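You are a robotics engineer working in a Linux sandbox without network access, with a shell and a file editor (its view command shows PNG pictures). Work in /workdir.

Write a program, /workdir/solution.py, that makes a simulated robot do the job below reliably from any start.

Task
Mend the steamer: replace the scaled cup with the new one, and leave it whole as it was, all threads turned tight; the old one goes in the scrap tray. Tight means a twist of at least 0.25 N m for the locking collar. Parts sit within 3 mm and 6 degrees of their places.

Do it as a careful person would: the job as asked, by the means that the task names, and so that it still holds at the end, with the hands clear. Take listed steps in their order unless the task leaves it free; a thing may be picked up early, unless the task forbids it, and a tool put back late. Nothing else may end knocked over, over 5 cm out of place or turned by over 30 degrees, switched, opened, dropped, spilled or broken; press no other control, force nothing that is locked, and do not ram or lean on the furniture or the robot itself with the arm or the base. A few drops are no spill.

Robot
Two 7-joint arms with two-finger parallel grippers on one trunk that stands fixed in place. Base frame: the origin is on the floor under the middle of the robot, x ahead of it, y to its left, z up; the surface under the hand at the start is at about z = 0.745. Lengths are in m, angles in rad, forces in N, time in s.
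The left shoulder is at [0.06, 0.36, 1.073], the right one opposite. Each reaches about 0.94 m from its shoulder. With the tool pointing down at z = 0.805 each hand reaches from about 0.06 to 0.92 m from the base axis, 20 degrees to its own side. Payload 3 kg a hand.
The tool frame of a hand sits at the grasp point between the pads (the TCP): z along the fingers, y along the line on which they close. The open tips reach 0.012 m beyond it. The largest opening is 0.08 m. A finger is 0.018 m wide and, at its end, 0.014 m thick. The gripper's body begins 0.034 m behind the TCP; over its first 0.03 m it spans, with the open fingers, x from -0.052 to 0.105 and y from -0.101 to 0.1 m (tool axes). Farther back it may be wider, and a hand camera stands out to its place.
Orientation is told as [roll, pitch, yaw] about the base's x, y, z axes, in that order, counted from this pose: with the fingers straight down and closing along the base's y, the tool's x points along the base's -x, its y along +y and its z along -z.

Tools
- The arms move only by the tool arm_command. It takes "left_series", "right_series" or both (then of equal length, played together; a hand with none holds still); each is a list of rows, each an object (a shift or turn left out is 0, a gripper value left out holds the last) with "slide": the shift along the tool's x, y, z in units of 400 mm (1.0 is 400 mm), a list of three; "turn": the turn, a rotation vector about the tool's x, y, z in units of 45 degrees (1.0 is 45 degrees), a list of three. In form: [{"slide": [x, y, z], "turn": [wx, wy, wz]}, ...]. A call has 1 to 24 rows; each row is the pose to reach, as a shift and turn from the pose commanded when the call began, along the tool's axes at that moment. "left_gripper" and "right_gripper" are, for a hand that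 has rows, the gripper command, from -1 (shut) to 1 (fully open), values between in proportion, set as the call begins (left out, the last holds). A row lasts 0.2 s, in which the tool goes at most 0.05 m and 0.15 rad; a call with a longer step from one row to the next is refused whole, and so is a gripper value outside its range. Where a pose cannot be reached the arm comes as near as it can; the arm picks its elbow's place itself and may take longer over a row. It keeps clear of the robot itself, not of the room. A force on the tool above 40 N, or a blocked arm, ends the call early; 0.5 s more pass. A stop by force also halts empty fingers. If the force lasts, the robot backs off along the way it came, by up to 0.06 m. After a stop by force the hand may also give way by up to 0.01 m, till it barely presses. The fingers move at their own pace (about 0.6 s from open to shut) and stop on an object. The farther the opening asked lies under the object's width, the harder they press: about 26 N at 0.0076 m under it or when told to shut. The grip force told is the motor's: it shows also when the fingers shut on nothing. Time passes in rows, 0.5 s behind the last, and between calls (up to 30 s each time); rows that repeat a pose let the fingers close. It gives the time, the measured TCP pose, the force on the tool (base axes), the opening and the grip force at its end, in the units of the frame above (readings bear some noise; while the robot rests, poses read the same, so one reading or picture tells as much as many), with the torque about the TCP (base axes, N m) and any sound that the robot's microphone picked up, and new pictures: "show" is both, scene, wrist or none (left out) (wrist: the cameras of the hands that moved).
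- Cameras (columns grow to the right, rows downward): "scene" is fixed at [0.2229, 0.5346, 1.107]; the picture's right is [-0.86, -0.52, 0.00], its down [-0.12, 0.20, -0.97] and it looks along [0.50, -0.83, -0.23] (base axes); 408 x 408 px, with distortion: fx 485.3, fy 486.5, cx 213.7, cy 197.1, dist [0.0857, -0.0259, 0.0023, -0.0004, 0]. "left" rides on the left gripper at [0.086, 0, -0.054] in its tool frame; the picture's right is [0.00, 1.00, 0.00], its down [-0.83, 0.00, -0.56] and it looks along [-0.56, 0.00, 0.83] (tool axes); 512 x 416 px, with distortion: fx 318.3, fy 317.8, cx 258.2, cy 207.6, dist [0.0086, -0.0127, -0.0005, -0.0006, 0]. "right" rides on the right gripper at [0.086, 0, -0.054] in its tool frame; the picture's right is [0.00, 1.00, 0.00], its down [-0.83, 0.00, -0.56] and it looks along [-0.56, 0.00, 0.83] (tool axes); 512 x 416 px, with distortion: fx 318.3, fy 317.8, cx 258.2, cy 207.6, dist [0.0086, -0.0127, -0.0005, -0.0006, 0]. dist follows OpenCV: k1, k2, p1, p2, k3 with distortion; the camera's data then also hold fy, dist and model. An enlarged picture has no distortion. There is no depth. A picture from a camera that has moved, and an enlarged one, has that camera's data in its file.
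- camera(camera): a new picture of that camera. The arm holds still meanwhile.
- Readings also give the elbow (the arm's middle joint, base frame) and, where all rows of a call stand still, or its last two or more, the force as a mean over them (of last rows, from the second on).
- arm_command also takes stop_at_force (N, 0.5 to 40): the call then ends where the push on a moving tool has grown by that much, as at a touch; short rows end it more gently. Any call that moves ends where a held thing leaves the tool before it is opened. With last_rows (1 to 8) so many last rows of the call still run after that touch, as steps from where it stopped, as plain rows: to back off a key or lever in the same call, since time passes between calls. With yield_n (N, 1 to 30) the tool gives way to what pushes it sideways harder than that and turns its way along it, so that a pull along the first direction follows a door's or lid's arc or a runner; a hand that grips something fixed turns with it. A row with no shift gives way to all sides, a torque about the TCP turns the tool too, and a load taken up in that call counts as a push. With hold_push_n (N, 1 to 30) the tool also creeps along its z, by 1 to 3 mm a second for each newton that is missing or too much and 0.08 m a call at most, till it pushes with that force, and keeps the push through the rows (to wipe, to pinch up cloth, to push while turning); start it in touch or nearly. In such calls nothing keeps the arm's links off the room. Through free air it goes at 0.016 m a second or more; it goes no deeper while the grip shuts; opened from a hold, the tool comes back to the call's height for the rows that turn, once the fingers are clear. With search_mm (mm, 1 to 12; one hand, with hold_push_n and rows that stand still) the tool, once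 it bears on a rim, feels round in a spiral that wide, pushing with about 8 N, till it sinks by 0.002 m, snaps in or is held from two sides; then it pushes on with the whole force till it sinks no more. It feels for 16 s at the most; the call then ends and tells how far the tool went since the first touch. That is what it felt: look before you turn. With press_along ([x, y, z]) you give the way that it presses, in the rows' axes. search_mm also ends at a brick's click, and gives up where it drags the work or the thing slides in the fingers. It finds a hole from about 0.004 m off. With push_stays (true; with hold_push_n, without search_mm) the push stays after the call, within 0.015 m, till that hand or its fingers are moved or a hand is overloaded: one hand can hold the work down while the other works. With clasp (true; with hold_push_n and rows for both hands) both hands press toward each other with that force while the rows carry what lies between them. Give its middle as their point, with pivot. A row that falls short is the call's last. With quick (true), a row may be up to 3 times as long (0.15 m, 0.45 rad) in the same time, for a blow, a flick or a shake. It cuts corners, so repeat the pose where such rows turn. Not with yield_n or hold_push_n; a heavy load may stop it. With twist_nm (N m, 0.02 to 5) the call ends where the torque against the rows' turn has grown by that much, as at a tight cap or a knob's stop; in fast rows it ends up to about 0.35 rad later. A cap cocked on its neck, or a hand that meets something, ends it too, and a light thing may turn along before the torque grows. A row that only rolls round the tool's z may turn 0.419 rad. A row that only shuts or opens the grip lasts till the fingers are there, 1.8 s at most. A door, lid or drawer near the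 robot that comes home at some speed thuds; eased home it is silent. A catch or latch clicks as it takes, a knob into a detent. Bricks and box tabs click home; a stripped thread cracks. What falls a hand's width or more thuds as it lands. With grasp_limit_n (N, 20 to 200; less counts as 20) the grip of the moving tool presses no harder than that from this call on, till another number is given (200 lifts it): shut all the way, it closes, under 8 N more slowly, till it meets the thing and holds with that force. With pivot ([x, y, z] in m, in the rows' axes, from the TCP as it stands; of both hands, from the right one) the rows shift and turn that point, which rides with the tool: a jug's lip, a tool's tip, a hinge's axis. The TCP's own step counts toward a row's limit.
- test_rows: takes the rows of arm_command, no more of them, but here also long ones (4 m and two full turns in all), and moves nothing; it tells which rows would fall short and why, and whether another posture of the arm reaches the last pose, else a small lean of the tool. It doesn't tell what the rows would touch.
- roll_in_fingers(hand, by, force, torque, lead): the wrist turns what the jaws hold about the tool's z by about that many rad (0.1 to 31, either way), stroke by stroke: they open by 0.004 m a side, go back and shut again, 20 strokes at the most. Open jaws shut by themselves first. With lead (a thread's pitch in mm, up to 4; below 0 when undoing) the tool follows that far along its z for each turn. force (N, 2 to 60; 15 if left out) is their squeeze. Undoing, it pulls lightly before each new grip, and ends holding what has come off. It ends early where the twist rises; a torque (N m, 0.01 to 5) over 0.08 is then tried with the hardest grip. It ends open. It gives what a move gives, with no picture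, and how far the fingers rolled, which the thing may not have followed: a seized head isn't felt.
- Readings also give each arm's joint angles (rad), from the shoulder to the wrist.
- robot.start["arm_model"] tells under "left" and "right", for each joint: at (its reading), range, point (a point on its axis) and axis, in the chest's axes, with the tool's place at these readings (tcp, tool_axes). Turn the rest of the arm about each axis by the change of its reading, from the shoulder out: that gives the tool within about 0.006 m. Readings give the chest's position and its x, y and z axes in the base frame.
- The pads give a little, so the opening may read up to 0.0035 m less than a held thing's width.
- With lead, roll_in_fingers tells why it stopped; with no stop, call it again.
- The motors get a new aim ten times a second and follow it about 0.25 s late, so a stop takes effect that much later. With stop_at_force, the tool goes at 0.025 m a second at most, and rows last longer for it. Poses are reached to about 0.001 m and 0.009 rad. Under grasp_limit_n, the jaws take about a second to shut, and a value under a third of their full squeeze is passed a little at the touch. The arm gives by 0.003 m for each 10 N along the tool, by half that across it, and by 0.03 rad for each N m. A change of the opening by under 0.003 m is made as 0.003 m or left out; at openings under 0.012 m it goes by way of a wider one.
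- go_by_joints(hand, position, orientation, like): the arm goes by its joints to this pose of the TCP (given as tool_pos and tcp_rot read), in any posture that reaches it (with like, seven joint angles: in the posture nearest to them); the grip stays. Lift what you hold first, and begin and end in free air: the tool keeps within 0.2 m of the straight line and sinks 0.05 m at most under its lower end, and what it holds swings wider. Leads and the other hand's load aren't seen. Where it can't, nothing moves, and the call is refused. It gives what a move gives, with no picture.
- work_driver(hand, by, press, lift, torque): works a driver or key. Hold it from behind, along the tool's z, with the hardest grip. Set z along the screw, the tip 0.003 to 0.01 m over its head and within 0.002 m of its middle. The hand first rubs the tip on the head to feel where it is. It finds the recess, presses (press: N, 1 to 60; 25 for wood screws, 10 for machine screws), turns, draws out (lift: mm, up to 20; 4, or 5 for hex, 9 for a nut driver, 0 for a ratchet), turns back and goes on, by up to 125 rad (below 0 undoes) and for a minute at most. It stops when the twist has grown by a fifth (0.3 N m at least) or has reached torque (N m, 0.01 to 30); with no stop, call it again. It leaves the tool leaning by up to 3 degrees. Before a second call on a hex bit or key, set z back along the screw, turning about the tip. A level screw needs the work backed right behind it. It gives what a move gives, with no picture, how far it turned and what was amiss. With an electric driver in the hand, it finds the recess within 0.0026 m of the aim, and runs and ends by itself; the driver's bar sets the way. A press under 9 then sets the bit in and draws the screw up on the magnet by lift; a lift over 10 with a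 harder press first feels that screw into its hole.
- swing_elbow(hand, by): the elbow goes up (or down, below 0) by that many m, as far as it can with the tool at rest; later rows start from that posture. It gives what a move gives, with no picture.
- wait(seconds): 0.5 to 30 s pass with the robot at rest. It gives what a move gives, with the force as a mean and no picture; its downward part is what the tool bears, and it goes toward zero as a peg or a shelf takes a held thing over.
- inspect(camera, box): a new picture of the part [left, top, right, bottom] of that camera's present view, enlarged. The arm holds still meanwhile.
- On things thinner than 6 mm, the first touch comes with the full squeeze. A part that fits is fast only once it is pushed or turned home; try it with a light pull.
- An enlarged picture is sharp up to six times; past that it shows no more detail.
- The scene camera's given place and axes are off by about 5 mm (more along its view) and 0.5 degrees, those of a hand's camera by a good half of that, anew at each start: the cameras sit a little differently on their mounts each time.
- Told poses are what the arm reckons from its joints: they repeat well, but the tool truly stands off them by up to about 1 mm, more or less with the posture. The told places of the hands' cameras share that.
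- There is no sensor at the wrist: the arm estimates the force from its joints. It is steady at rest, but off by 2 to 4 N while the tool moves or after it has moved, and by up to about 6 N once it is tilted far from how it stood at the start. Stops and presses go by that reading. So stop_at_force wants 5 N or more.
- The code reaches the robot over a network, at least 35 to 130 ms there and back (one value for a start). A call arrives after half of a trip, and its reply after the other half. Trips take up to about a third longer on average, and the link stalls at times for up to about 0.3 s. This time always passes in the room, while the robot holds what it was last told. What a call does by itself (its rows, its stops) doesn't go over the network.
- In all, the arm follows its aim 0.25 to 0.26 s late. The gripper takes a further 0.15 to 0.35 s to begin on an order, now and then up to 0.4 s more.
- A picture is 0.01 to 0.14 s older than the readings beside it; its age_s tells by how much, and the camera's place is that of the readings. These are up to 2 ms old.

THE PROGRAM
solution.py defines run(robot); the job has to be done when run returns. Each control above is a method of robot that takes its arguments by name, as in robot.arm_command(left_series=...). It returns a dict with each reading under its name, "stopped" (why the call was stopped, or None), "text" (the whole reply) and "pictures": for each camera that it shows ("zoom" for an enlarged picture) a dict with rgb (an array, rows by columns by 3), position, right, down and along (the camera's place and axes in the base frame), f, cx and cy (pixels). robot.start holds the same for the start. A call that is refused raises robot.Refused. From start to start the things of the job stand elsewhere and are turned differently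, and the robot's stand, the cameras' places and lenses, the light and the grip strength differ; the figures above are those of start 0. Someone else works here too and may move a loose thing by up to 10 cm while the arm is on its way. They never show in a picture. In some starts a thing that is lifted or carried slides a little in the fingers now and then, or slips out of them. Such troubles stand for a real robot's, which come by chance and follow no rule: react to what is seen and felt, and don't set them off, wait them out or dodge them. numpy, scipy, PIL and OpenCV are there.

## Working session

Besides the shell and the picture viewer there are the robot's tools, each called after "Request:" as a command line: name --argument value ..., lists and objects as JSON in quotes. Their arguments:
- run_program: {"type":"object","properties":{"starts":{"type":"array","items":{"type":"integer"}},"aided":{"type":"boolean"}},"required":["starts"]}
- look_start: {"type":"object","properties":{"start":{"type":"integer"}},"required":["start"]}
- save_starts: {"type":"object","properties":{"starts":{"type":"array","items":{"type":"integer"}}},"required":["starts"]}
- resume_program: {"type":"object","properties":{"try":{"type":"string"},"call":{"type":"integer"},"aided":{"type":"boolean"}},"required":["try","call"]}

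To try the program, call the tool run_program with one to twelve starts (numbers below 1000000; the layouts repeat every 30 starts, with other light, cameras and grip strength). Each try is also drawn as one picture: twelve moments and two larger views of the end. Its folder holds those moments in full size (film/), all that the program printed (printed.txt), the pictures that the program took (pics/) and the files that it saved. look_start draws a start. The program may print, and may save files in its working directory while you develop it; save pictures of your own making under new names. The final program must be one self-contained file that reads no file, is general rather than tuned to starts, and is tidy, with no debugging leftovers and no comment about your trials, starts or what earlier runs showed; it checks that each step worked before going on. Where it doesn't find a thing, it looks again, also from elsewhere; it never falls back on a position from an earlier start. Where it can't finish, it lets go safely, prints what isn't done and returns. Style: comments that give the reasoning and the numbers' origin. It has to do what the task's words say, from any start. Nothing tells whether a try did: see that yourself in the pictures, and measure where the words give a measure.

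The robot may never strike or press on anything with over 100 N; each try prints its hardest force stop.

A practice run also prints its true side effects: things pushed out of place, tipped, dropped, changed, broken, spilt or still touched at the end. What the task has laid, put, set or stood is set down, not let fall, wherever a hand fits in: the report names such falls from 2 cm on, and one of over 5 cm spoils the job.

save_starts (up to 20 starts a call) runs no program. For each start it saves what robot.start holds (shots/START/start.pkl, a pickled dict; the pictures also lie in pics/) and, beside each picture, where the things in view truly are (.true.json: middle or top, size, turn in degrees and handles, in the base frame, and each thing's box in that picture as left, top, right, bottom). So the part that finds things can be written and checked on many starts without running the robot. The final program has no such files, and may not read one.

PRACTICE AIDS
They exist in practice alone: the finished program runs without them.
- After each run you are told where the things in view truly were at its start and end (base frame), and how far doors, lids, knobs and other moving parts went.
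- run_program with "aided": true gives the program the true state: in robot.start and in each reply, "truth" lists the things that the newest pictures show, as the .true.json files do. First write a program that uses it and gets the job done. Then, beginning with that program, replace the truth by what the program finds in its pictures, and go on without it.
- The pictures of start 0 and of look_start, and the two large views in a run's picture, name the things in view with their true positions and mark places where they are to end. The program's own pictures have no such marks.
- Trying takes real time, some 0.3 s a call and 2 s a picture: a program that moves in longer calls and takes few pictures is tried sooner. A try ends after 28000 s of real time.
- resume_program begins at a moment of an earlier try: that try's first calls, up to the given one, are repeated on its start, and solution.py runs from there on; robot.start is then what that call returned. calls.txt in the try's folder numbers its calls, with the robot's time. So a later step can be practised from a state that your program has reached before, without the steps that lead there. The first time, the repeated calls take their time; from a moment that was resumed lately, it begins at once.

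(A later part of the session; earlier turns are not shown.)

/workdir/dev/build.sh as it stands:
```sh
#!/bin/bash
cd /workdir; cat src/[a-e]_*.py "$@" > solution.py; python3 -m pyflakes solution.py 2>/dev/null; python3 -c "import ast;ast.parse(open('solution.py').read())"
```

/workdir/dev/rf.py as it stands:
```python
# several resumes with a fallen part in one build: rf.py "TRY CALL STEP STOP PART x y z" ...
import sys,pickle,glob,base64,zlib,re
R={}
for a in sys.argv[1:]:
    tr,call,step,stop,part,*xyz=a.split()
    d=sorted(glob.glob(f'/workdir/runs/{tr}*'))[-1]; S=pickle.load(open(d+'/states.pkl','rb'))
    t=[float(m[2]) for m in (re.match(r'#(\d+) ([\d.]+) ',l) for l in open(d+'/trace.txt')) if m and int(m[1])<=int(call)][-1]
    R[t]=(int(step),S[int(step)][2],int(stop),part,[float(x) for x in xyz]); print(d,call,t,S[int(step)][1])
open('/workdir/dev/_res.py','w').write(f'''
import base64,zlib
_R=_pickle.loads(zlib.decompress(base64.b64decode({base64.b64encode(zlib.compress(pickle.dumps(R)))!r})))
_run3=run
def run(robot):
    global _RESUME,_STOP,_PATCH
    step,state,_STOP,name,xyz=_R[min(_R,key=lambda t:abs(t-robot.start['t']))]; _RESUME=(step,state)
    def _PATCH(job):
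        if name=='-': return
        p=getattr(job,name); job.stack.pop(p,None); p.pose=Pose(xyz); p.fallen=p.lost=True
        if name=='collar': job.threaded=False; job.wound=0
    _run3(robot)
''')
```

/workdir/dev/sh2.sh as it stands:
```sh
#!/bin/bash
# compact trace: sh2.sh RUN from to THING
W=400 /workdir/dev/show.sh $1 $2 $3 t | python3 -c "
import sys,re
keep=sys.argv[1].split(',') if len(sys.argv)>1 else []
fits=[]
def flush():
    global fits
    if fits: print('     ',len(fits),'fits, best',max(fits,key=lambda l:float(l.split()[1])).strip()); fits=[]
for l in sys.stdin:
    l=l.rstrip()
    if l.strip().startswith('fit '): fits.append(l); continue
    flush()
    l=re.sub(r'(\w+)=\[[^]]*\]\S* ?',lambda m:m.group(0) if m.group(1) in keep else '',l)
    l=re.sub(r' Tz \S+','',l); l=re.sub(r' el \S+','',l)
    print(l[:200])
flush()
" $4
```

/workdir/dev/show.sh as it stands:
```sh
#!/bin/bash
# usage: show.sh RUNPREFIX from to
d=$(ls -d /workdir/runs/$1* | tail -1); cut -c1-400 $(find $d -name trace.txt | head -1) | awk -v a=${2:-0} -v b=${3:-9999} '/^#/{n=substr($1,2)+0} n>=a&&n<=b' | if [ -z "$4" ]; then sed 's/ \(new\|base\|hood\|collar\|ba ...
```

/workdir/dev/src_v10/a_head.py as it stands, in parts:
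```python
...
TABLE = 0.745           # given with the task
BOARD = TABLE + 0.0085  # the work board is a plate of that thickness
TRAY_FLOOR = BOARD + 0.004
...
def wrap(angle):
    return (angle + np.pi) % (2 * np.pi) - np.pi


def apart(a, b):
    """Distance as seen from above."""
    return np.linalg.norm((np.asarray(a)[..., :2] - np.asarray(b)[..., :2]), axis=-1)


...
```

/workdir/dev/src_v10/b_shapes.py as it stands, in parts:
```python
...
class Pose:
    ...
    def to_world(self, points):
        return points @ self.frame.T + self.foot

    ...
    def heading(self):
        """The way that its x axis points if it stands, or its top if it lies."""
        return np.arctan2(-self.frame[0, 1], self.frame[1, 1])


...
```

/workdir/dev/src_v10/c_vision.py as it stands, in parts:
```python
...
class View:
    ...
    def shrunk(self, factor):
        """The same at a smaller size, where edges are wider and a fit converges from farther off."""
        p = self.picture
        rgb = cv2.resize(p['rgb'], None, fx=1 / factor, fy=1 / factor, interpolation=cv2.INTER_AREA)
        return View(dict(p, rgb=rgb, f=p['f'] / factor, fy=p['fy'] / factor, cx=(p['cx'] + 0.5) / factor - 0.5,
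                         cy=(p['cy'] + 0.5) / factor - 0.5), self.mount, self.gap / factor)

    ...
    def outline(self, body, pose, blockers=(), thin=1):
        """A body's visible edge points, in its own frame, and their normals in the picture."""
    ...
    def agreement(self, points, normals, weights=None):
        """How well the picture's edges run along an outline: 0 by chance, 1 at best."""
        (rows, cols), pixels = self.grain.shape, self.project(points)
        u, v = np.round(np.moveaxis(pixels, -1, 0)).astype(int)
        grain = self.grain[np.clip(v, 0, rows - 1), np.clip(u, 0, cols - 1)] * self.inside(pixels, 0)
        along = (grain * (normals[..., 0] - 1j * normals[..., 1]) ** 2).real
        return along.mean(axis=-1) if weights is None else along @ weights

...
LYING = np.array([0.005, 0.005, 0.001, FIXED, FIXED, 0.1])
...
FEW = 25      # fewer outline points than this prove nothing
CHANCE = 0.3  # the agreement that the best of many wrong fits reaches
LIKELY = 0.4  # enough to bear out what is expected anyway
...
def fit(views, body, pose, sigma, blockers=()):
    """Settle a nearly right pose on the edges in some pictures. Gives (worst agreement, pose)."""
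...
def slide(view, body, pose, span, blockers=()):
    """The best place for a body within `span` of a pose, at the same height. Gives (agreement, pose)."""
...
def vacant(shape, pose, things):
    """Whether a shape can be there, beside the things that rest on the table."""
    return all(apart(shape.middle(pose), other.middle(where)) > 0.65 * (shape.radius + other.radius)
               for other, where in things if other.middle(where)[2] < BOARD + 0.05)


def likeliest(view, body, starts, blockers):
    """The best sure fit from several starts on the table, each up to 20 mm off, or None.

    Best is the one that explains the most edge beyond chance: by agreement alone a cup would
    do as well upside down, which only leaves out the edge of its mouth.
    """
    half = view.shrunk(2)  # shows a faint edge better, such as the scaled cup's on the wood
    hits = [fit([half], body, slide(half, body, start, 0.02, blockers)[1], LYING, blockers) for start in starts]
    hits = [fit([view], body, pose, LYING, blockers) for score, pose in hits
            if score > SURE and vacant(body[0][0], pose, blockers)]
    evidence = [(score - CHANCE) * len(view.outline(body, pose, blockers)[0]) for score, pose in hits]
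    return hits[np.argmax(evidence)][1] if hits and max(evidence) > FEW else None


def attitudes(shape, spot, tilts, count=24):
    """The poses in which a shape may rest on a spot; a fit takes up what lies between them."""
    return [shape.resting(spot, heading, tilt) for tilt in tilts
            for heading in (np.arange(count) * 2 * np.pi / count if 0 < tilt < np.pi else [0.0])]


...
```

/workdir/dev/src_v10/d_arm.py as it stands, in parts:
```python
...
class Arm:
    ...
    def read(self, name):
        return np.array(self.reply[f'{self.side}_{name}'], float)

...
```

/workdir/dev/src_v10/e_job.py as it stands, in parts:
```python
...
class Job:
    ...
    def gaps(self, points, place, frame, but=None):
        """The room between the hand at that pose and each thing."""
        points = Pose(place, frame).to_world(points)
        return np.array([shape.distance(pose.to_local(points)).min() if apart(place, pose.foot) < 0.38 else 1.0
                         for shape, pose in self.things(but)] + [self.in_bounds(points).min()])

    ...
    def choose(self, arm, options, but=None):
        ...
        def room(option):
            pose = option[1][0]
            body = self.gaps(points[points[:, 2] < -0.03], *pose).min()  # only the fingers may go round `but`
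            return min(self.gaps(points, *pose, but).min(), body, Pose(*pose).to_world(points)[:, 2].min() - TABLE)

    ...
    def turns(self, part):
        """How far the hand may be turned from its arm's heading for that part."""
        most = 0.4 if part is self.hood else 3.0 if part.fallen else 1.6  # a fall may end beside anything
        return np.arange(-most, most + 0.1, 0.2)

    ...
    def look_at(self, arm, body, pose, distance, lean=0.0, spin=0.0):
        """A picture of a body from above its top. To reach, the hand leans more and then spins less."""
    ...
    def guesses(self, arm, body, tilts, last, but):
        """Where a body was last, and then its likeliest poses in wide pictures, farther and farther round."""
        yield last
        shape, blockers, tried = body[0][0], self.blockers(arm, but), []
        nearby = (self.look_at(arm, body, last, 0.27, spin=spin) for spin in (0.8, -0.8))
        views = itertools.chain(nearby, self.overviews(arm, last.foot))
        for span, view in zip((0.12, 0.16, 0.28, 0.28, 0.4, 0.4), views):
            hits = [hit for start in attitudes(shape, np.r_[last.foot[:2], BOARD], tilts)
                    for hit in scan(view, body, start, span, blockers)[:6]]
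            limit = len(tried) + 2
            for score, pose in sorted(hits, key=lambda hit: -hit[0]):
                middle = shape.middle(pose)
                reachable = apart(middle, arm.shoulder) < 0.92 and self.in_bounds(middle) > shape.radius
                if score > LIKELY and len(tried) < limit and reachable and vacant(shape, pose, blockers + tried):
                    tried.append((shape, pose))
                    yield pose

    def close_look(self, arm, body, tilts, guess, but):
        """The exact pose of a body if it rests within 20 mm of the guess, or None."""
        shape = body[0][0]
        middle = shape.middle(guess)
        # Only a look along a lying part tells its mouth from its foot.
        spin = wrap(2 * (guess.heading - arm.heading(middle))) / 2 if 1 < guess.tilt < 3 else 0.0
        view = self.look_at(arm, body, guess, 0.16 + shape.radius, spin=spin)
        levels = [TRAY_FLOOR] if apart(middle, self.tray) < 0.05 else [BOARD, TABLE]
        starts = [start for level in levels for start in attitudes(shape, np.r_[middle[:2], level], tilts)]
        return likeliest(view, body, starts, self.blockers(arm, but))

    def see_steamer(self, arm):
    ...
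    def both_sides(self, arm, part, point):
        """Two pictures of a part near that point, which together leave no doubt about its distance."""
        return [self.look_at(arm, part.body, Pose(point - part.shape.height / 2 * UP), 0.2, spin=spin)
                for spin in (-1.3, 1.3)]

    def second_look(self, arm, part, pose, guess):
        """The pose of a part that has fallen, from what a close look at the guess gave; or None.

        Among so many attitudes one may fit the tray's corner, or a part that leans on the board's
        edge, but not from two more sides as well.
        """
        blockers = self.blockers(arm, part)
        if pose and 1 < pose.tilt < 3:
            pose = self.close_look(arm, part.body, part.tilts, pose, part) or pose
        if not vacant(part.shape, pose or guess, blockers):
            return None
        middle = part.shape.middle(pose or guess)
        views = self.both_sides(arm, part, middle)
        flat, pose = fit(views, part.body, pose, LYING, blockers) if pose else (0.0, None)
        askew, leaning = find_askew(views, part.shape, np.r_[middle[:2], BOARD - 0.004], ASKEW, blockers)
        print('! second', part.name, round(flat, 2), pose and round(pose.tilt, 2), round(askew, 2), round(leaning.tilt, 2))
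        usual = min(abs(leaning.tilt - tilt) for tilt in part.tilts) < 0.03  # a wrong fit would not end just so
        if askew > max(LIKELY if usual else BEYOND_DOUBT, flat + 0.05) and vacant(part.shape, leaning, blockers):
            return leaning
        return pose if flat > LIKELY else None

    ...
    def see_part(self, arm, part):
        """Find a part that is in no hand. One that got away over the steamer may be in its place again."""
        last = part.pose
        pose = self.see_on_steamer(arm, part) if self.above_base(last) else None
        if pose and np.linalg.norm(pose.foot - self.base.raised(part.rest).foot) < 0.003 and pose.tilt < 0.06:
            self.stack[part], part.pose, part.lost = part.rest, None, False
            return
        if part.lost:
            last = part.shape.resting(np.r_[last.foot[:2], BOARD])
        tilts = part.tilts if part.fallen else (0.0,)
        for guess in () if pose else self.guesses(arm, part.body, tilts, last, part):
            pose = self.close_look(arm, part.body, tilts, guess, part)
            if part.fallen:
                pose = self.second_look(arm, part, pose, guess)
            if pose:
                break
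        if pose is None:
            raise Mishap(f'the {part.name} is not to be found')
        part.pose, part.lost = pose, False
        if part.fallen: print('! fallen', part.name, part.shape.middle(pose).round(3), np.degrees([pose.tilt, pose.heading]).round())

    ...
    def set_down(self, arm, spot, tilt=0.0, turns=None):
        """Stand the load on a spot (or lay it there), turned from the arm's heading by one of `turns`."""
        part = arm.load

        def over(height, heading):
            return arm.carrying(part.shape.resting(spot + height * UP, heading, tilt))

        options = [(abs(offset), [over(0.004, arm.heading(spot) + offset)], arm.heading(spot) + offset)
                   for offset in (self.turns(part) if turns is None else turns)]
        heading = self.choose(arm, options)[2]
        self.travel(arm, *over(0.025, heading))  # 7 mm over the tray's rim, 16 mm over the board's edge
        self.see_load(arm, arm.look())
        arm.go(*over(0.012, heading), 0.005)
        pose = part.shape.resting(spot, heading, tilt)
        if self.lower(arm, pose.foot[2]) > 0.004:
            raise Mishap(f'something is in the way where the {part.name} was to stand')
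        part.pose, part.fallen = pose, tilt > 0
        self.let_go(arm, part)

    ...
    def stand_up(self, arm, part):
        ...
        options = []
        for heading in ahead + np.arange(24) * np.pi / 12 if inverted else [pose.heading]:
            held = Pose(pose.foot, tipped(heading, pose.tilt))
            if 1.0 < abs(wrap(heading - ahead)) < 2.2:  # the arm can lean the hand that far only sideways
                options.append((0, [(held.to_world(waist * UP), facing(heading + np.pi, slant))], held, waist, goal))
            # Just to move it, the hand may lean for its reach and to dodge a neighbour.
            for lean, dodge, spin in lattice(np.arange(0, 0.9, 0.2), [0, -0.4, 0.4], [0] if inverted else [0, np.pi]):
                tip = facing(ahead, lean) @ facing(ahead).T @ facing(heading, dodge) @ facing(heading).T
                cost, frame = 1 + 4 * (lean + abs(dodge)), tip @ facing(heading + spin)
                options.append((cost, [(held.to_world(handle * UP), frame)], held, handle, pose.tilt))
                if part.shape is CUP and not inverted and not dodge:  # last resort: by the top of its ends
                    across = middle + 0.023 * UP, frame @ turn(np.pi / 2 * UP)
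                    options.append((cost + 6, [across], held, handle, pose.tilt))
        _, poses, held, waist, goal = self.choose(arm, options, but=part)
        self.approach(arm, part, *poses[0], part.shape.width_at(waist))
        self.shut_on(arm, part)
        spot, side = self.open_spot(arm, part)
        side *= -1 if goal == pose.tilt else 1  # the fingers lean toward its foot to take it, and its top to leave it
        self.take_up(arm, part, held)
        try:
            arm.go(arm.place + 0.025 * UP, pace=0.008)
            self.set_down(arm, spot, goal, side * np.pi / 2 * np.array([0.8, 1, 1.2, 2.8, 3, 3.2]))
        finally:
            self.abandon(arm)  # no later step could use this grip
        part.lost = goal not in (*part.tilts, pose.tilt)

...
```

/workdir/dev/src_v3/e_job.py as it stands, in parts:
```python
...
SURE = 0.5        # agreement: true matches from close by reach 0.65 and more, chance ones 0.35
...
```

```bash
cd /workdir; python3 - <<'E'
import sys; sys.path.insert(0,'dev'); from ed import *
s=open(V).read(); a=s.index("def likeliest"); b=s.index("def attitudes")
s=s[:a]+'''def likeliest(views, body, starts, blockers, least):
    """The best fit from several starts on the table, each up to 20 mm off. Gives (agreement, pose or None).

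    Best is the one that explains the most edge beyond chance: by agreement alone a cup would
    do as well upside down, which only leaves out the edge of its mouth.
    """
    def evidence(hit):
        outlines = [(view, *view.outline(body, hit[1], blockers)) for view in views]
        return np.mean([(view.agreement(hit[1].to_world(points), normals) - CHANCE) * len(points) if len(points) else 0
                        for view, points, normals in outlines])

    halves = [view.shrunk(2) for view in views]  # show a faint edge better, such as the scaled cup's on the wood
    hits = [fit(halves, body, slide(halves[0], body, start, 0.02, blockers)[1], LYING, blockers) for start in starts]
    hits = [fit(views, body, pose, LYING, blockers) for score, pose in hits
            if score > least and vacant(body[0][0], pose, blockers)]
    return max((hit for hit in hits if evidence(hit) > FEW), key=evidence, default=(0.0, None))


'''+s[b:]
open(V,'w').write(s)
sub(J,'''        shape = body[0][0]
        middle = shape.middle(guess)
        # Only a look along a lying part tells its mouth from its foot.
        spin = wrap(2 * (guess.heading - arm.heading(middle))) / 2 if 1 < guess.tilt < 3 else 0.0
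        view = self.look_at(arm, body, guess, 0.16 + shape.radius, spin=spin)
        levels = [TRAY_FLOOR] if apart(middle, self.tray) < 0.05 else [BOARD, TABLE]
        starts = [start for level in levels for start in attitudes(shape, np.r_[middle[:2], level], tilts)]
        return likeliest(view, body, starts, self.blockers(arm, but))
''','''        shape = body[0][0]
        view = self.look_at(arm, body, guess, 0.16 + shape.radius)
        return likeliest([view], body, self.resting_at(shape, guess, tilts), self.blockers(arm, but), SURE)[1]
''')
sub(J,'''    def close_look(self''','''    def resting_at(self, shape, guess, tilts):
        """The poses in which a shape may rest at the place of a guess."""
        middle = shape.middle(guess)
        levels = [TRAY_FLOOR] if apart(middle, self.tray) < 0.05 else [BOARD, TABLE]
        return [pose for level in levels for pose in attitudes(shape, np.r_[middle[:2], level], tilts)]

    def close_look(self''')
s=open(J).read(); a=s.index("    def second_look"); b=s.index("        askew, leaning =")
s=s[:a]+'''    def second_look(self, arm, part, guess):
        """The pose of a fallen part, if it is within 20 mm of the guess; or None.

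        In one picture a cup's foot may pass for its mouth, and among so many attitudes one may fit
        the tray's corner, or a part that leans on the board's edge; but not from two sides at once.
        """
        blockers, middle = self.blockers(arm, part), part.shape.middle(guess)
        if not vacant(part.shape, guess, blockers):
            return None
        views = self.both_sides(arm, part, middle)
        flat, pose = likeliest(views, part.body, self.resting_at(part.shape, guess, part.tilts), blockers, LIKELY)
'''+s[b:]
open(J,'w').write(s)
sub(J,"self.second_look(arm, part, pose, guess)","self.second_look(arm, part, pose or guess)")
sub(J,"reachable = apart(middle, arm.shoulder) < 0.92 and","reachable = 0.38 < apart(middle, arm.shoulder) < 0.92 and")
sub(J,'''            body = self.gaps(points[points[:, 2] < -0.03], *pose).min()  # only the fingers may go round `but`
''','''            # Only the fingers may go round `but`. The palm is rounder than its box, by 7 mm at the corners.
            body = self.gaps(points[points[:, 2] < -0.03], *pose).min() + 0.007
''')
sub(J,"        return np.arange(-most, most + 0.1, 0.2)","        return sorted(np.arange(-most, most + 0.1, 0.2), key=abs)")
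sub(J,'''turned from the arm's heading by one of `turns`."""
        part = arm.load
''','''turned from the arm's heading by one of `turns`."""
        part, ahead = arm.load, arm.heading(spot)
        turns = self.turns(part) if turns is None else turns  # the first is the best
''')
sub(J,'''        options = [(abs(offset), [over(0.004, arm.heading(spot) + offset)], arm.heading(spot) + offset)
                   for offset in (self.turns(part) if turns is None else turns)]
''','''        options = [(abs(offset - turns[0]), [over(0.004, ahead + offset)], ahead + offset) for offset in turns]
''')
sub(J,"np.array([0.8, 1, 1.2, 2.8, 3, 3.2])","np.array([1, 0.8, 1.2, 2.8, 3, 3.2])")
sub(J,"cost, frame = 1 + 4 * (lean + abs(dodge))","cost, frame = 2 + 4 * (lean + abs(dodge))")
E
grep -n "likeliest\|\.heading\b" src/e_job.py | grep -v "arm.heading" ; cat dev/drop2.py; for s in 108 112 117 119 120; do python3 dev/resume.py 072_start$s | tr '\n' ';'; echo; grep -n "slipped" runs/072_start$s/trace.txt | head -3; done; grep -B3 -A3 "slipped" runs/072_start119/trace.txt | cut -c1-150 | head; head -c 600 runs/072_start119/calls.txt
```

```text
189:        """Where a body was last, and then its likeliest poses in wide pictures, farther and farther round."""
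215:        return likeliest([view], body, self.resting_at(shape, guess, tilts), self.blockers(arm, but), SURE)[1]
248:        flat, pose = likeliest(views, part.body, self.resting_at(part.shape, guess, part.tilts), blockers, LIKELY)
285:        if part.fallen: print('! fallen', part.name, part.shape.middle(pose).round(3), np.degrees([pose.tilt, pose.heading]).round())
377:            heading = pose.heading + PINCH_SIDE * arm.outward
495:        for heading in ahead + np.arange(24) * np.pi / 12 if inverted else [pose.heading]:

# development only: lets parts go in motion, at random points of their carries
_RNG=[None]; _PLAN={'left':None}; _COUNT=[0]
_take=Job.take_up
def _take2(job,arm,part,pose):
    if _RNG[0] is None: _RNG[0]=np.random.default_rng(int(job.robot.start['pictures']['scene']['rgb'].sum())+_SEED)
    r=_RNG[0]; p=_P.get(part.name,_P['other']); go=r.random()<p and pose.tilt<0.8 and _COUNT[0]<_MOST and not part.fallen
    _PLAN['left']=r.uniform(0.01,0.42) if go else None
    _take(job,arm,part,pose)
Job.take_up=_take2
_move=Arm.move
def _move2(s,place,frame=None,pace=0.04,**k):
    if s.load and _PLAN['left'] is not None and not k:
        d=np.linalg.norm(place-s.place); frame=s.frame if frame is None else frame
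        if d>_PLAN['left']:
            a=s.place; ax=s.swing(place,frame)[1]; sh=max(0,(_PLAN['left']-2*pace)/d); _PLAN['left']=None; _COUNT[0]+=1
            if sh*d>0.003: _move(s,a+(place-a)*sh,ax(sh),pace)
            print('! drop',s.load.name,(s.load_pose().foot-_JOB[0].base.foot).round(3))
            step=unit(place-s.place)*min(pace,np.linalg.norm(place-s.place)/3)
            s.play([s.row_to(s.place+step*i,s.frame) for i in (1,2,3)],0.075 if s.span>0.02 else 0.03)
            s.set_fingers(0.075 if s.span>0.02 else 0.03)
        _PLAN['left']-=d
    return _move(s,place,frame,pace,**k)
Arm.move=_move2
[(0, 0, 'find the things'), (1, 4, 'take off the face hood'), (2, 59, 'take off the locking collar'), (3, 104, 'take off the herb basket'), (4, 123, 'scrap the scaled cup'), (5, 323, 'put on the new cup'), (6, 323, 'put on the herb basket'), (7, 323, 'put on the locking collar'), (8, 323, 'tighten the collar'), (9, 323, 'put on the face hood'), (10, 323, 'press the hood home'), (11, 323, 'check the work')];
54:take off the face hood: the face hood slipped out of the fingers
369:scrap the scaled cup: the scaled cup slipped out of the fingers
[(0, 0, 'find the things'), (1, 4, 'take off the face hood'), (2, 38, 'take off the locking collar'), (3, 82, 'take off the herb basket'), (4, 101, 'scrap the scaled cup'), (5, 147, 'put on the new cup'), (6, 541, 'put on the herb basket'), (7, 541, 'put on the locking collar'), (8, 541, 'tighten the collar'), (9, 541, 'put on the face hood'), (10, 541, 'press the hood home'), (11, 541, 'check the work')];
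156:scrap the scaled cup: the scaled cup slipped out of the fingers
406:put on the new cup: the new cup slipped out of the fingers
[(0, 0, 'find the things'), (1, 4, 'take off the face hood'), (2, 40, 'take off the locking collar'), (3, 85, 'take off the herb basket'), (4, 104, 'scrap the scaled cup'), (5, 308, 'put on the new cup'), (6, 308, 'put on the herb basket'), (7, 308, 'put on the locking collar'), (8, 308, 'tighten the collar'), (9, 308, 'put on the face hood'), (10, 308, 'press the hood home'), (11, 308, 'check the work')];
180:scrap the scaled cup: the scaled cup slipped out of the fingers
[(0, 0, 'find the things'), (1, 4, 'take off the face hood'), (2, 40, 'take off the locking collar'), (3, 145, 'take off the herb basket'), (4, 145, 'scrap the scaled cup'), (5, 145, 'put on the new cup'), (6, 145, 'put on the herb basket'), (7, 145, 'put on the locking collar'), (8, 145, 'tighten the collar'), (9, 145, 'put on the face hood'), (10, 145, 'press the hood home'), (11, 145, 'check the work')];
105:take off the locking collar: the locking collar slipped out of the fingers
[(0, 0, 'find the things'), (1, 4, 'take off the face hood'), (2, 67, 'take off the locking collar'), (3, 171, 'take off the herb basket'), (4, 171, 'scrap the scaled cup'), (5, 171, 'put on the new cup'), (6, 171, 'put on the herb basket'), (7, 171, 'put on the locking collar'), (8, 171, 'tighten the collar'), (9, 171, 'put on the face hood'), (10, 171, 'press the hood home'), (11, 171, 'check the work')];
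51:take off the face hood: the face hood slipped out of the fingers
522:take off the locking collar: the locking collar slipped out of the fingers
#77 137.2 l _move2<go<travel [0.7343 -0.0045 0.9562] [-0.00 -0.00 0.39] F [1 -0 1] Tz 0.12 w 0.0535 el 0.22 q[0.5 0.8 -0.1 1.1 0.1 1.2 0.9] 
! drop locking collar [-0.026 -0.015  0.142]
#78 138.4 l _move2<go<travel [0.6700 -0.0416 0.9513] [-0.00 -0.01 0.40] F [2 -1 1] Tz -0.08 w 0.0746 el 0.21 q[0.6 0.7 -0.1 1.4 0.0 1.1 1.0] 
take off the locking collar: the locking collar slipped out of the fingers
#79 140.0 l back_off<attempt<run [0.6698 -0.0421 0.9513] [-0.00 -0.00 0.39] F [3 -0 1] Tz -0.06 w 0.0746 el 0.21 q[0.6 0.7 -0.1 1.4 0.0 1.1 1.0] 
#80 140.7 l set_fingers<back_off<attempt [0.6698 -0.0421 0.9513] [-0.00 -0.00 0.39] F [3 -0 1] Tz -0.06 w 0.0746 el 0.21 q[0.6 0.7 -0.1 1.4 0.0 1.1 1.
#81 142.5 l _move2<back_off<attempt [0.6696 -0.0419 0.9918] [-0.00 -0.00 0.39] F [-1 -1 0] Tz -0.05 w 0.0746 el 0.21 q[0.6 0.6 -0.1 1.3 0.0 1.2 1.0] 
1 1.8 s arm_command
2 3.3 s arm_command
3 3.4 s camera
4 3.5 s camera
5 13.4 s arm_command
6 16.3 s arm_command
7 16.3 s camera
8 19.6 s arm_command
9 19.7 s camera
10 24.8 s arm_command
11 24.9 s camera
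12 28.1 s arm_command
13 28.1 s camera
14 29.8 s arm_command
15 29.9 s camera
16 31.4 s arm_command
17 31.5 s camera
18 33.8 s arm_command
19 33.8 s camera
20 34.4 s test_rows
21 35.4 s arm_command
22 37.3 s arm_command
23 38.3 s arm_command
24 39.6 s arm_command
25 39.8 s camera
26 42.7 s arm_command
27 43.9 s arm_command
28 45.5 s arm_command
29 45.5 s camera
30 47.6 s arm_command
31 49.7 s 
```

```bash
cd /workdir; for p in "108 154" "112 171" "117 130" "119 78" "120 104"; do set -- $p; dev/show.sh 072_start$1 $2 $(($2+4)) | cut -c1-90; done; python3 dev/rf.py "072_start108 157 4 4 old_cup 0.64 -0.19 0.80" "072_start112 174 5 5 new_cup 0.65 0.04 0.85" "072_start117 133 4 4 old_cup 0.712 0.005 0.85" "072_start119 81 2 2 collar 0.67 -0.04 0.89" "072_start120 107 2 2 collar 0.69 -0.12 0.89" && dev/build.sh dev/trace.py dev/_res.py
```

```text
#154 258.5 r _move2<go<travel [0.6272 -0.2533 0.8563] [-0.01 0.00 0.28] F [1 1 2] Tz -0.06
scrap the scaled cup: the scaled cup slipped out of the fingers
#155 260.1 l back_off<attempt<run [0.3398 0.3806 1.1424] [-0.00 0.00 -0.00] F [0 -0 0] Tz 
#156 261.5 r set_fingers<back_off<attempt [0.6273 -0.2533 0.8566] [-0.01 0.00 0.28] F [1 1
#157 263.3 r _move2<back_off<attempt [0.6274 -0.2529 0.8971] [-0.01 0.00 0.28] F [-0 0 2] 
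#158 265.3 r _move2<go<travel [0.5047 -0.2630 1.1195] [0.01 0.00 -0.00] F [0 -0 2] Tz 0.02
#171 264.2 l _move2<go<travel [0.6506 -0.0012 0.9067] [0.00 -0.07 -0.85] F [1 0 0] Tz 0.07
put on the new cup: the new cup slipped out of the fingers
#172 265.7 l back_off<attempt<run [0.6504 -0.0014 0.9070] [0.00 -0.08 -0.85] F [1 -0 1] Tz
#173 267.0 l set_fingers<back_off<attempt [0.6504 -0.0015 0.9070] [0.00 -0.08 -0.85] F [1 
#174 268.6 l _move2<back_off<attempt [0.6489 0.0010 0.9467] [0.00 -0.08 -0.85] F [-1 1 0] 
#175 271.7 l _move2<go<travel [0.3396 0.3791 1.1434] [0.00 -0.00 -0.00] F [1 -1 1] Tz -0.0
#130 211.7 r _move2<go<travel [0.6900 -0.0629 0.9045] [0.00 0.00 0.51] F [1 -0 1] Tz 0.13 
scrap the scaled cup: the scaled cup slipped out of the fingers
#131 213.2 l back_off<attempt<run [0.3398 0.3795 1.1440] [0.00 0.00 -0.00] F [-0 -0 -0] Tz
#132 214.5 r set_fingers<back_off<attempt [0.6900 -0.0632 0.9033] [0.00 0.00 0.51] F [1 -1
#133 216.0 r _move2<back_off<attempt [0.6897 -0.0635 0.9436] [0.00 0.00 0.51] F [1 -2 1] T
#134 218.6 r _move2<go<travel [0.5083 -0.2626 1.1196] [0.00 -0.00 0.00] F [2 -1 1] Tz 0.11
#78 138.4 l _move2<go<travel [0.6700 -0.0416 0.9513] [-0.00 -0.01 0.40] F [2 -1 1] Tz -0.0
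take off the locking collar: the locking collar slipped out of the fingers
#79 140.0 l back_off<attempt<run [0.6698 -0.0421 0.9513] [-0.00 -0.00 0.39] F [3 -0 1] Tz 
#80 140.7 l set_fingers<back_off<attempt [0.6698 -0.0421 0.9513] [-0.00 -0.00 0.39] F [3 -
#81 142.5 l _move2<back_off<attempt [0.6696 -0.0419 0.9918] [-0.00 -0.00 0.39] F [-1 -1 0]
#82 144.9 l _move2<go<travel [0.6645 -0.0365 0.9051] [0.00 0.00 -0.58] F [-0 -2 -0] Tz 0.1
#104 218.7 r _move2<go<travel [0.6876 -0.0375 0.9504] [0.00 0.00 2.77] F [2 -1 -1] Tz 0.03
take off the locking collar: the locking collar slipped out of the fingers
#105 220.2 l back_off<attempt<run [0.3398 0.3795 1.1439] [0.00 0.00 -0.00] F [-0 0 -1] Tz 
#106 221.0 r set_fingers<back_off<attempt [0.6877 -0.0374 0.9503] [0.00 -0.00 2.77] F [2 -
#107 222.6 r _move2<back_off<attempt [0.6871 -0.0376 0.9898] [0.00 -0.00 2.77] F [2 0 -2] 
#108 227.2 r _move2<go<travel [0.6799 -0.0419 0.9058] [0.00 0.00 0.48] F [2 -0 -2] Tz 0.04
/workdir/runs/072_start108 157 263.3 scrap the scaled cup
/workdir/runs/072_start112 174 268.6 put on the new cup
/workdir/runs/072_start117 133 216.0 scrap the scaled cup
/workdir/runs/072_start119 81 142.5 take off the locking collar
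/workdir/runs/072_start120 107 222.6 take off the locking collar
```

```bash
cd /workdir; python3 dev/rf.py "072_start108 157 4 4 old_cup 0.627 -0.253 0.80" "072_start112 174 5 5 new_cup 0.65 0.0 0.85" "072_start117 133 4 4 old_cup 0.69 -0.063 0.85" "072_start119 81 2 2 collar 0.67 -0.04 0.89" "072_start120 107 2 2 collar 0.69 -0.04 0.89" >/dev/null && dev/build.sh dev/trace.py dev/_res.py
```

```text
(no output)
```

Request:
resume_program --try "072_start112" --call 174 --aided true

```text
start 112: the program ran to its end; ended at 478 s after 107 calls; force stops 0; side effects: none; picture: runs/073_start112/film.png
truly, at the start (base frame, m): new cup middle [0.643, 0.072, 0.781], turned 79.0 degrees; vent lid middle [0.66, -0.04, 0.872], turned -90.0 degrees; locking collar middle [0.66, -0.04, 0.866], turned -90.0 degrees; face hood middle [0.66, -0.04, 0.935], turned -90.0 degrees; scrap top [0.575, -0.315, 0.758], turned -90.0 degrees; scrap tray middle [0.575, -0.315, 0.765], turned -90.0 degrees; steamer base middle [0.66, -0.04, 0.796], turned -90.0 degrees; grey work board middle [0.64, -0.06, 0.749], turned -90.0 degrees
truly, at the end (base frame, m): new cup middle [0.66, -0.039, 0.826], turned 32.0 degrees; herb basket middle [0.37, 0.089, 0.759], turned -62.0 degrees; vent lid middle [0.37, 0.09, 0.78], turned -62.0 degrees; locking collar middle [0.441, 0.18, 0.781], turned -71.0 degrees; face hood middle [0.44, -0.099, 0.789], turned -80.0 degrees; scaled cup middle [0.575, -0.312, 0.785], turned -124.0 degrees; scrap top [0.575, -0.315, 0.758], turned -90.0 degrees
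[8] ! perched new cup 0.39 [ 0.66  -0.04   0.831] 8.9
[18] ! second new cup 0.55 1.57 0.59 1.56
[18] ! fallen new cup [0.697 0.066 0.781] [  90. -173.]
[46] ! second new cup 0.53 1.57 0.27 2.62
[46] ! fallen new cup [ 0.669 -0.53   0.771] [  90. -105.]
[67] ! second new cup 0.52 1.57 0.32 2.19
[67] ! fallen new cup [ 0.674 -0.532  0.771] [90. 75.]
```

Request:
resume_program --try "072_start117" --call 133 --aided true

```text
start 117: the program ran to its end; ended at 436 s after 121 calls; force stops 0; side effects: none; picture: runs/074_start117/film.png
truly, at the start (base frame, m): new cup middle [0.733, 0.219, 0.781], turned 152.0 degrees; vent lid middle [0.71, 0.01, 0.872], turned -90.0 degrees; locking collar middle [0.71, 0.01, 0.866], turned -90.0 degrees; face hood middle [0.71, 0.01, 0.935], turned -90.0 degrees; scrap top [0.625, -0.265, 0.758], turned -90.0 degrees
truly, at the end (base frame, m): new cup middle [0.733, 0.219, 0.781], turned 152.0 degrees; herb basket middle [0.479, 0.002, 0.759], turned -101.0 degrees; vent lid middle [0.479, 0.002, 0.78], turned -100.0 degrees; locking collar middle [0.41, -0.179, 0.781], turned -35.0 degrees; face hood middle [0.609, 0.391, 0.789], turned -58.0 degrees; scaled cup middle [0.626, -0.262, 0.785], turned -10.0 degrees; scrap top [0.625, -0.265, 0.758], turned -90.0 degrees
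[20] ! perched scaled cup 0.39 [0.711 0.012 0.823] 3.1
[27] ! second scaled cup 0.0 None 0.14 2.0
[35] ! second scaled cup 0.86 3.14 0.86 3.13
[35] ! fallen scaled cup [ 0.694 -0.15   0.78 ] [180.   2.]
[58] ! second scaled cup 0.52 1.57 0.28 2.67
[58] ! fallen scaled cup [ 0.713 -0.5    0.771] [  90. -102.]
[80] ! second scaled cup 0.53 1.57 0.21 2.23
[80] ! fallen scaled cup [ 0.713 -0.501  0.771] [90. 78.]
```

Request:
resume_program --try "072_start119" --call 81 --aided true

```text
start 119: the program ran to its end; ended at 408 s after 109 calls; force stops 0; side effects: none; picture: runs/075_start119/film.png
truly, at the start (base frame, m): new cup middle [0.718, 0.217, 0.781], turned 38.0 degrees; locking collar middle [0.76, 0.01, 0.866], turned -90.0 degrees; face hood middle [0.76, 0.01, 0.935], turned -90.0 degrees; scrap top [0.675, -0.265, 0.758], turned -90.0 degrees; scrap tray middle [0.675, -0.265, 0.765], turned -90.0 degrees; steamer base middle [0.76, 0.01, 0.796], turned -90.0 degrees
truly, at the end (base frame, m): new cup middle [0.718, 0.217, 0.781], turned 38.0 degrees; herb basket middle [0.761, 0.01, 0.851], turned -90.0 degrees; vent lid middle [0.761, 0.01, 0.872], turned -90.0 degrees; locking collar middle [0.469, -0.16, 0.781], turned -21.0 degrees; scaled cup middle [0.761, 0.01, 0.826], turned -90.0 degrees; scrap top [0.675, -0.265, 0.758], turned -90.0 degrees
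[6] ! second locking collar 0.0 None 0.07 2.39
[16] ! second locking collar 0.0 None 0.26 0.15
[24] ! second locking collar 0.78 1.78 0.25 2.09
[24] ! fallen locking collar [0.555 0.019 0.775] [102. -19.]
[29] take off the locking collar: the hand met something on its way to the locking collar
[38] ! second locking collar 0.75 1.78 0.75 1.8
[38] ! fallen locking collar [0.555 0.018 0.775] [102. -18.]
[44] take off the locking collar: the hand met something on its way to the locking collar
[53] ! second locking collar 0.76 1.78 0.23 2.07
[53] ! fallen locking collar [0.555 0.018 0.775] [102. -18.]
[74] ! second locking collar 0.73 1.78 0.34 2.08
[74] ! fallen locking collar [0.519 0.04  0.776] [102.  55.]
```

```bash
cd /workdir; dev/sh2.sh 075_start119 24 66 collar | grep -v fits | cut -c1-210
```

```text
#24 pic left look_at<both_sides<second_look collar=[0.554 0.018 0.776]103y64 
! second locking collar 0.78 1.78 0.25 2.09
! fallen locking collar [0.555 0.019 0.775] [102. -19.]
#26 247.4 l go<travel<approach [0.5527 0.0194 0.8462] [-0.00 -0.00 -0.33] F [1 0 2] w 0.0746 q[0.6 0.5 -0.0 2.0 0.0 0.6 0.3]
#27 248.4 l set_fingers<approach<stand_up [0.5526 0.0195 0.8462] [-0.00 -0.00 -0.33] F [1 0 2] w 0.0795 q[0.6 0.5 -0.0 2.0 0.0 0.6 0.3]
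#28 pic left approach<stand_up<find_upright collar=[0.554 0.018 0.776]103y64 
#29 252.1 l approach<stand_up<find_upright [0.5513 0.0200 0.7847] [-0.00 -0.00 -0.33] F [2 -1 2] w 0.0795 q[0.6 0.6 -0.0 2.0 0.0 0.5 0.3] stopped in row 15 (left hand): force
take off the locking collar: the hand met something on its way to the locking collar
#30 253.7 l back_off<attempt<run [0.5513 0.0199 0.7847] [-0.00 -0.00 -0.33] F [2 -1 2] w 0.0795 q[0.6 0.6 -0.0 2.0 0.0 0.5 0.3]
#31 254.4 l set_fingers<back_off<attempt [0.5513 0.0199 0.7847] [-0.00 -0.00 -0.33] F [2 -1 2] w 0.0795 q[0.6 0.6 -0.0 2.0 0.0 0.5 0.3]
#32 256.0 l back_off<attempt<run [0.5512 0.0197 0.8245] [-0.00 -0.00 -0.33] F [1 -1 -0] w 0.0795 q[0.6 0.5 -0.0 2.0 0.0 0.6 0.3]
#33 257.4 l go<travel<look_at [0.5447 0.0248 0.8956] [0.00 0.01 -0.61] F [2 -0 1] w 0.0795 q[0.6 0.4 0.0 2.1 -0.0 0.7 0.0]
#34 pic left look_at<close_look<see_part collar=[0.554 0.018 0.776]103y64 
#35 261.8 l go<travel<look_at [0.5592 0.0273 0.8926] [0.00 0.00 -1.90] F [2 -2 1] w 0.0795 q[0.3 0.4 0.2 2.0 -0.1 0.7 -1.2]
#36 pic left look_at<both_sides<second_look collar=[0.554 0.018 0.776]103y64 
#37 266.9 l go<travel<look_at [0.5481 0.0121 0.8932] [-0.00 0.00 0.70] F [1 -0 -1] w 0.0795 q[0.8 0.4 -0.2 2.0 0.1 0.7 1.2]
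#38 pic left look_at<both_sides<second_look collar=[0.554 0.018 0.776]103y64 
! second locking collar 0.75 1.78 0.75 1.8
! fallen locking collar [0.555 0.018 0.775] [102. -18.]
#40 279.1 l go<travel<approach [0.5503 0.0171 0.8593] [0.00 0.00 -2.24] F [-0 -1 1] w 0.0795 q[0.3 0.5 0.3 2.0 -0.2 0.7 -1.5]
#41 281.9 l go<travel<approach [0.5519 0.0191 0.8464] [0.01 -0.00 2.82] F [1 -1 1] w 0.0795 q[0.1 0.6 0.5 2.0 -0.4 0.7 -2.6]
#42 282.7 l set_fingers<approach<stand_up [0.5518 0.0192 0.8463] [0.01 -0.00 2.82] F [1 -1 1] w 0.0795 q[0.1 0.6 0.5 2.0 -0.4 0.7 -2.6]
#43 pic left approach<stand_up<find_upright collar=[0.554 0.018 0.776]103y64 
#44 286.4 l approach<stand_up<find_upright [0.5520 0.0197 0.7847] [0.01 -0.00 2.82] F [0 -0 1] w 0.0795 q[0.1 0.7 0.5 2.0 -0.5 0.6 -2.5] stopped in row 15 (left hand): force
take off the locking collar: the hand met something on its way to the locking collar
#45 287.9 l back_off<attempt<run [0.5521 0.0197 0.7847] [0.01 -0.00 2.82] F [0 -0 0] w 0.0795 q[0.1 0.7 0.5 2.0 -0.5 0.6 -2.5]
#46 288.7 l set_fingers<back_off<attempt [0.5521 0.0197 0.7847] [0.01 -0.00 2.82] F [0 -0 0] w 0.0795 q[0.1 0.7 0.5 2.0 -0.5 0.6 -2.5]
#47 290.4 l back_off<attempt<run [0.5518 0.0203 0.8239] [0.01 -0.00 2.82] F [1 -2 -0] w 0.0795 q[0.1 0.6 0.5 2.0 -0.5 0.6 -2.5]
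#48 295.8 l go<travel<look_at [0.5446 0.0237 0.8951] [0.01 0.00 -0.61] F [0 -1 2] w 0.0795 q[0.5 0.4 0.1 2.1 -0.1 0.7 0.0]
#49 pic left look_at<close_look<see_part collar=[0.554 0.018 0.776]103y64 
#50 300.3 l go<travel<look_at [0.5587 0.0275 0.8930] [-0.01 0.00 -1.91] F [-0 -2 0] w 0.0795 q[0.3 0.4 0.3 2.0 -0.2 0.7 -1.2]
#51 pic left look_at<both_sides<second_look collar=[0.554 0.018 0.776]103y64 
#52 305.3 l go<travel<look_at [0.5478 0.0115 0.8926] [-0.01 0.00 0.70] F [0 -0 2] w 0.0795 q[0.7 0.4 -0.1 2.0 0.1 0.7 1.3]
#53 pic left look_at<both_sides<second_look collar=[0.554 0.018 0.776]103y64 
! second locking collar 0.76 1.78 0.23 2.07
! fallen locking collar [0.555 0.018 0.775] [102. -18.]
#55 314.4 l go<travel<approach [0.5742 0.0129 0.8302] [-0.00 0.40 -0.32] F [2 -1 1] w 0.0795 q[0.5 0.8 0.1 1.6 0.1 1.2 0.2]
#56 315.2 l set_fingers<approach<stand_up [0.5743 0.0129 0.8303] [-0.00 0.40 -0.32] F [2 -1 1] w 0.0795 q[0.5 0.7 0.1 1.6 0.1 1.2 0.2]
#57 pic left approach<stand_up<find_upright collar=[0.554 0.018 0.776]103y64 
#58 318.5 l approach<stand_up<find_upright [0.5525 0.0195 0.7756] [-0.00 0.40 -0.32] F [3 -1 2] w 0.0795 q[0.5 0.8 0.1 1.6 0.1 1.1 0.2]
#59 320.3 l set_fingers<shut_on<stand_up [0.5527 0.0197 0.7759] [0.00 0.40 -0.32] F [3 -0 2] w 0.0601 q[0.5 0.8 0.1 1.6 0.1 1.1 0.2]
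#60 322.0 l go<stand_up<find_upright [0.5522 0.0200 0.8004] [0.00 0.40 -0.32] F [2 -1 0] w 0.0601 q[0.5 0.7 0.1 1.7 0.1 1.1 0.2]
#62 325.2 l go<travel<set_down [0.5182 0.0377 0.8029] [0.00 0.40 0.97] F [1 1 0] w 0.0601 q[0.5 0.5 0.1 2.1 0.6 0.7 1.0]
#63 pic left set_down<stand_up<find_upright collar=[0.520 0.040 0.803]103y138 
       find_held 0.87 [0.5002 0.0107 0.8106] tilt 103.2  shift [0.1 -0.2 -1.1]
#64 326.8 l go<set_down<stand_up [0.5174 0.0377 0.7898] [0.00 0.38 0.96] F [-1 -0 2] w 0.0601 q[0.5 0.5 0.1 2.1 0.6 0.6 1.0]
#65 328.6 l lower<set_down<stand_up [0.5177 0.0375 0.7762] [-0.00 0.38 0.96] F [-2 -1 5] w 0.0601 q[0.5 0.6 0.1 2.1 0.6 0.6 0.9]
#66 330.2 l set_fingers<let_go<set_down [0.5178 0.0375 0.7762] [-0.00 0.38 0.96] F [-1 -1 1] w 0.0799 q[0.5 0.6 0.1 2.1 0.6 0.6 0.9]
```

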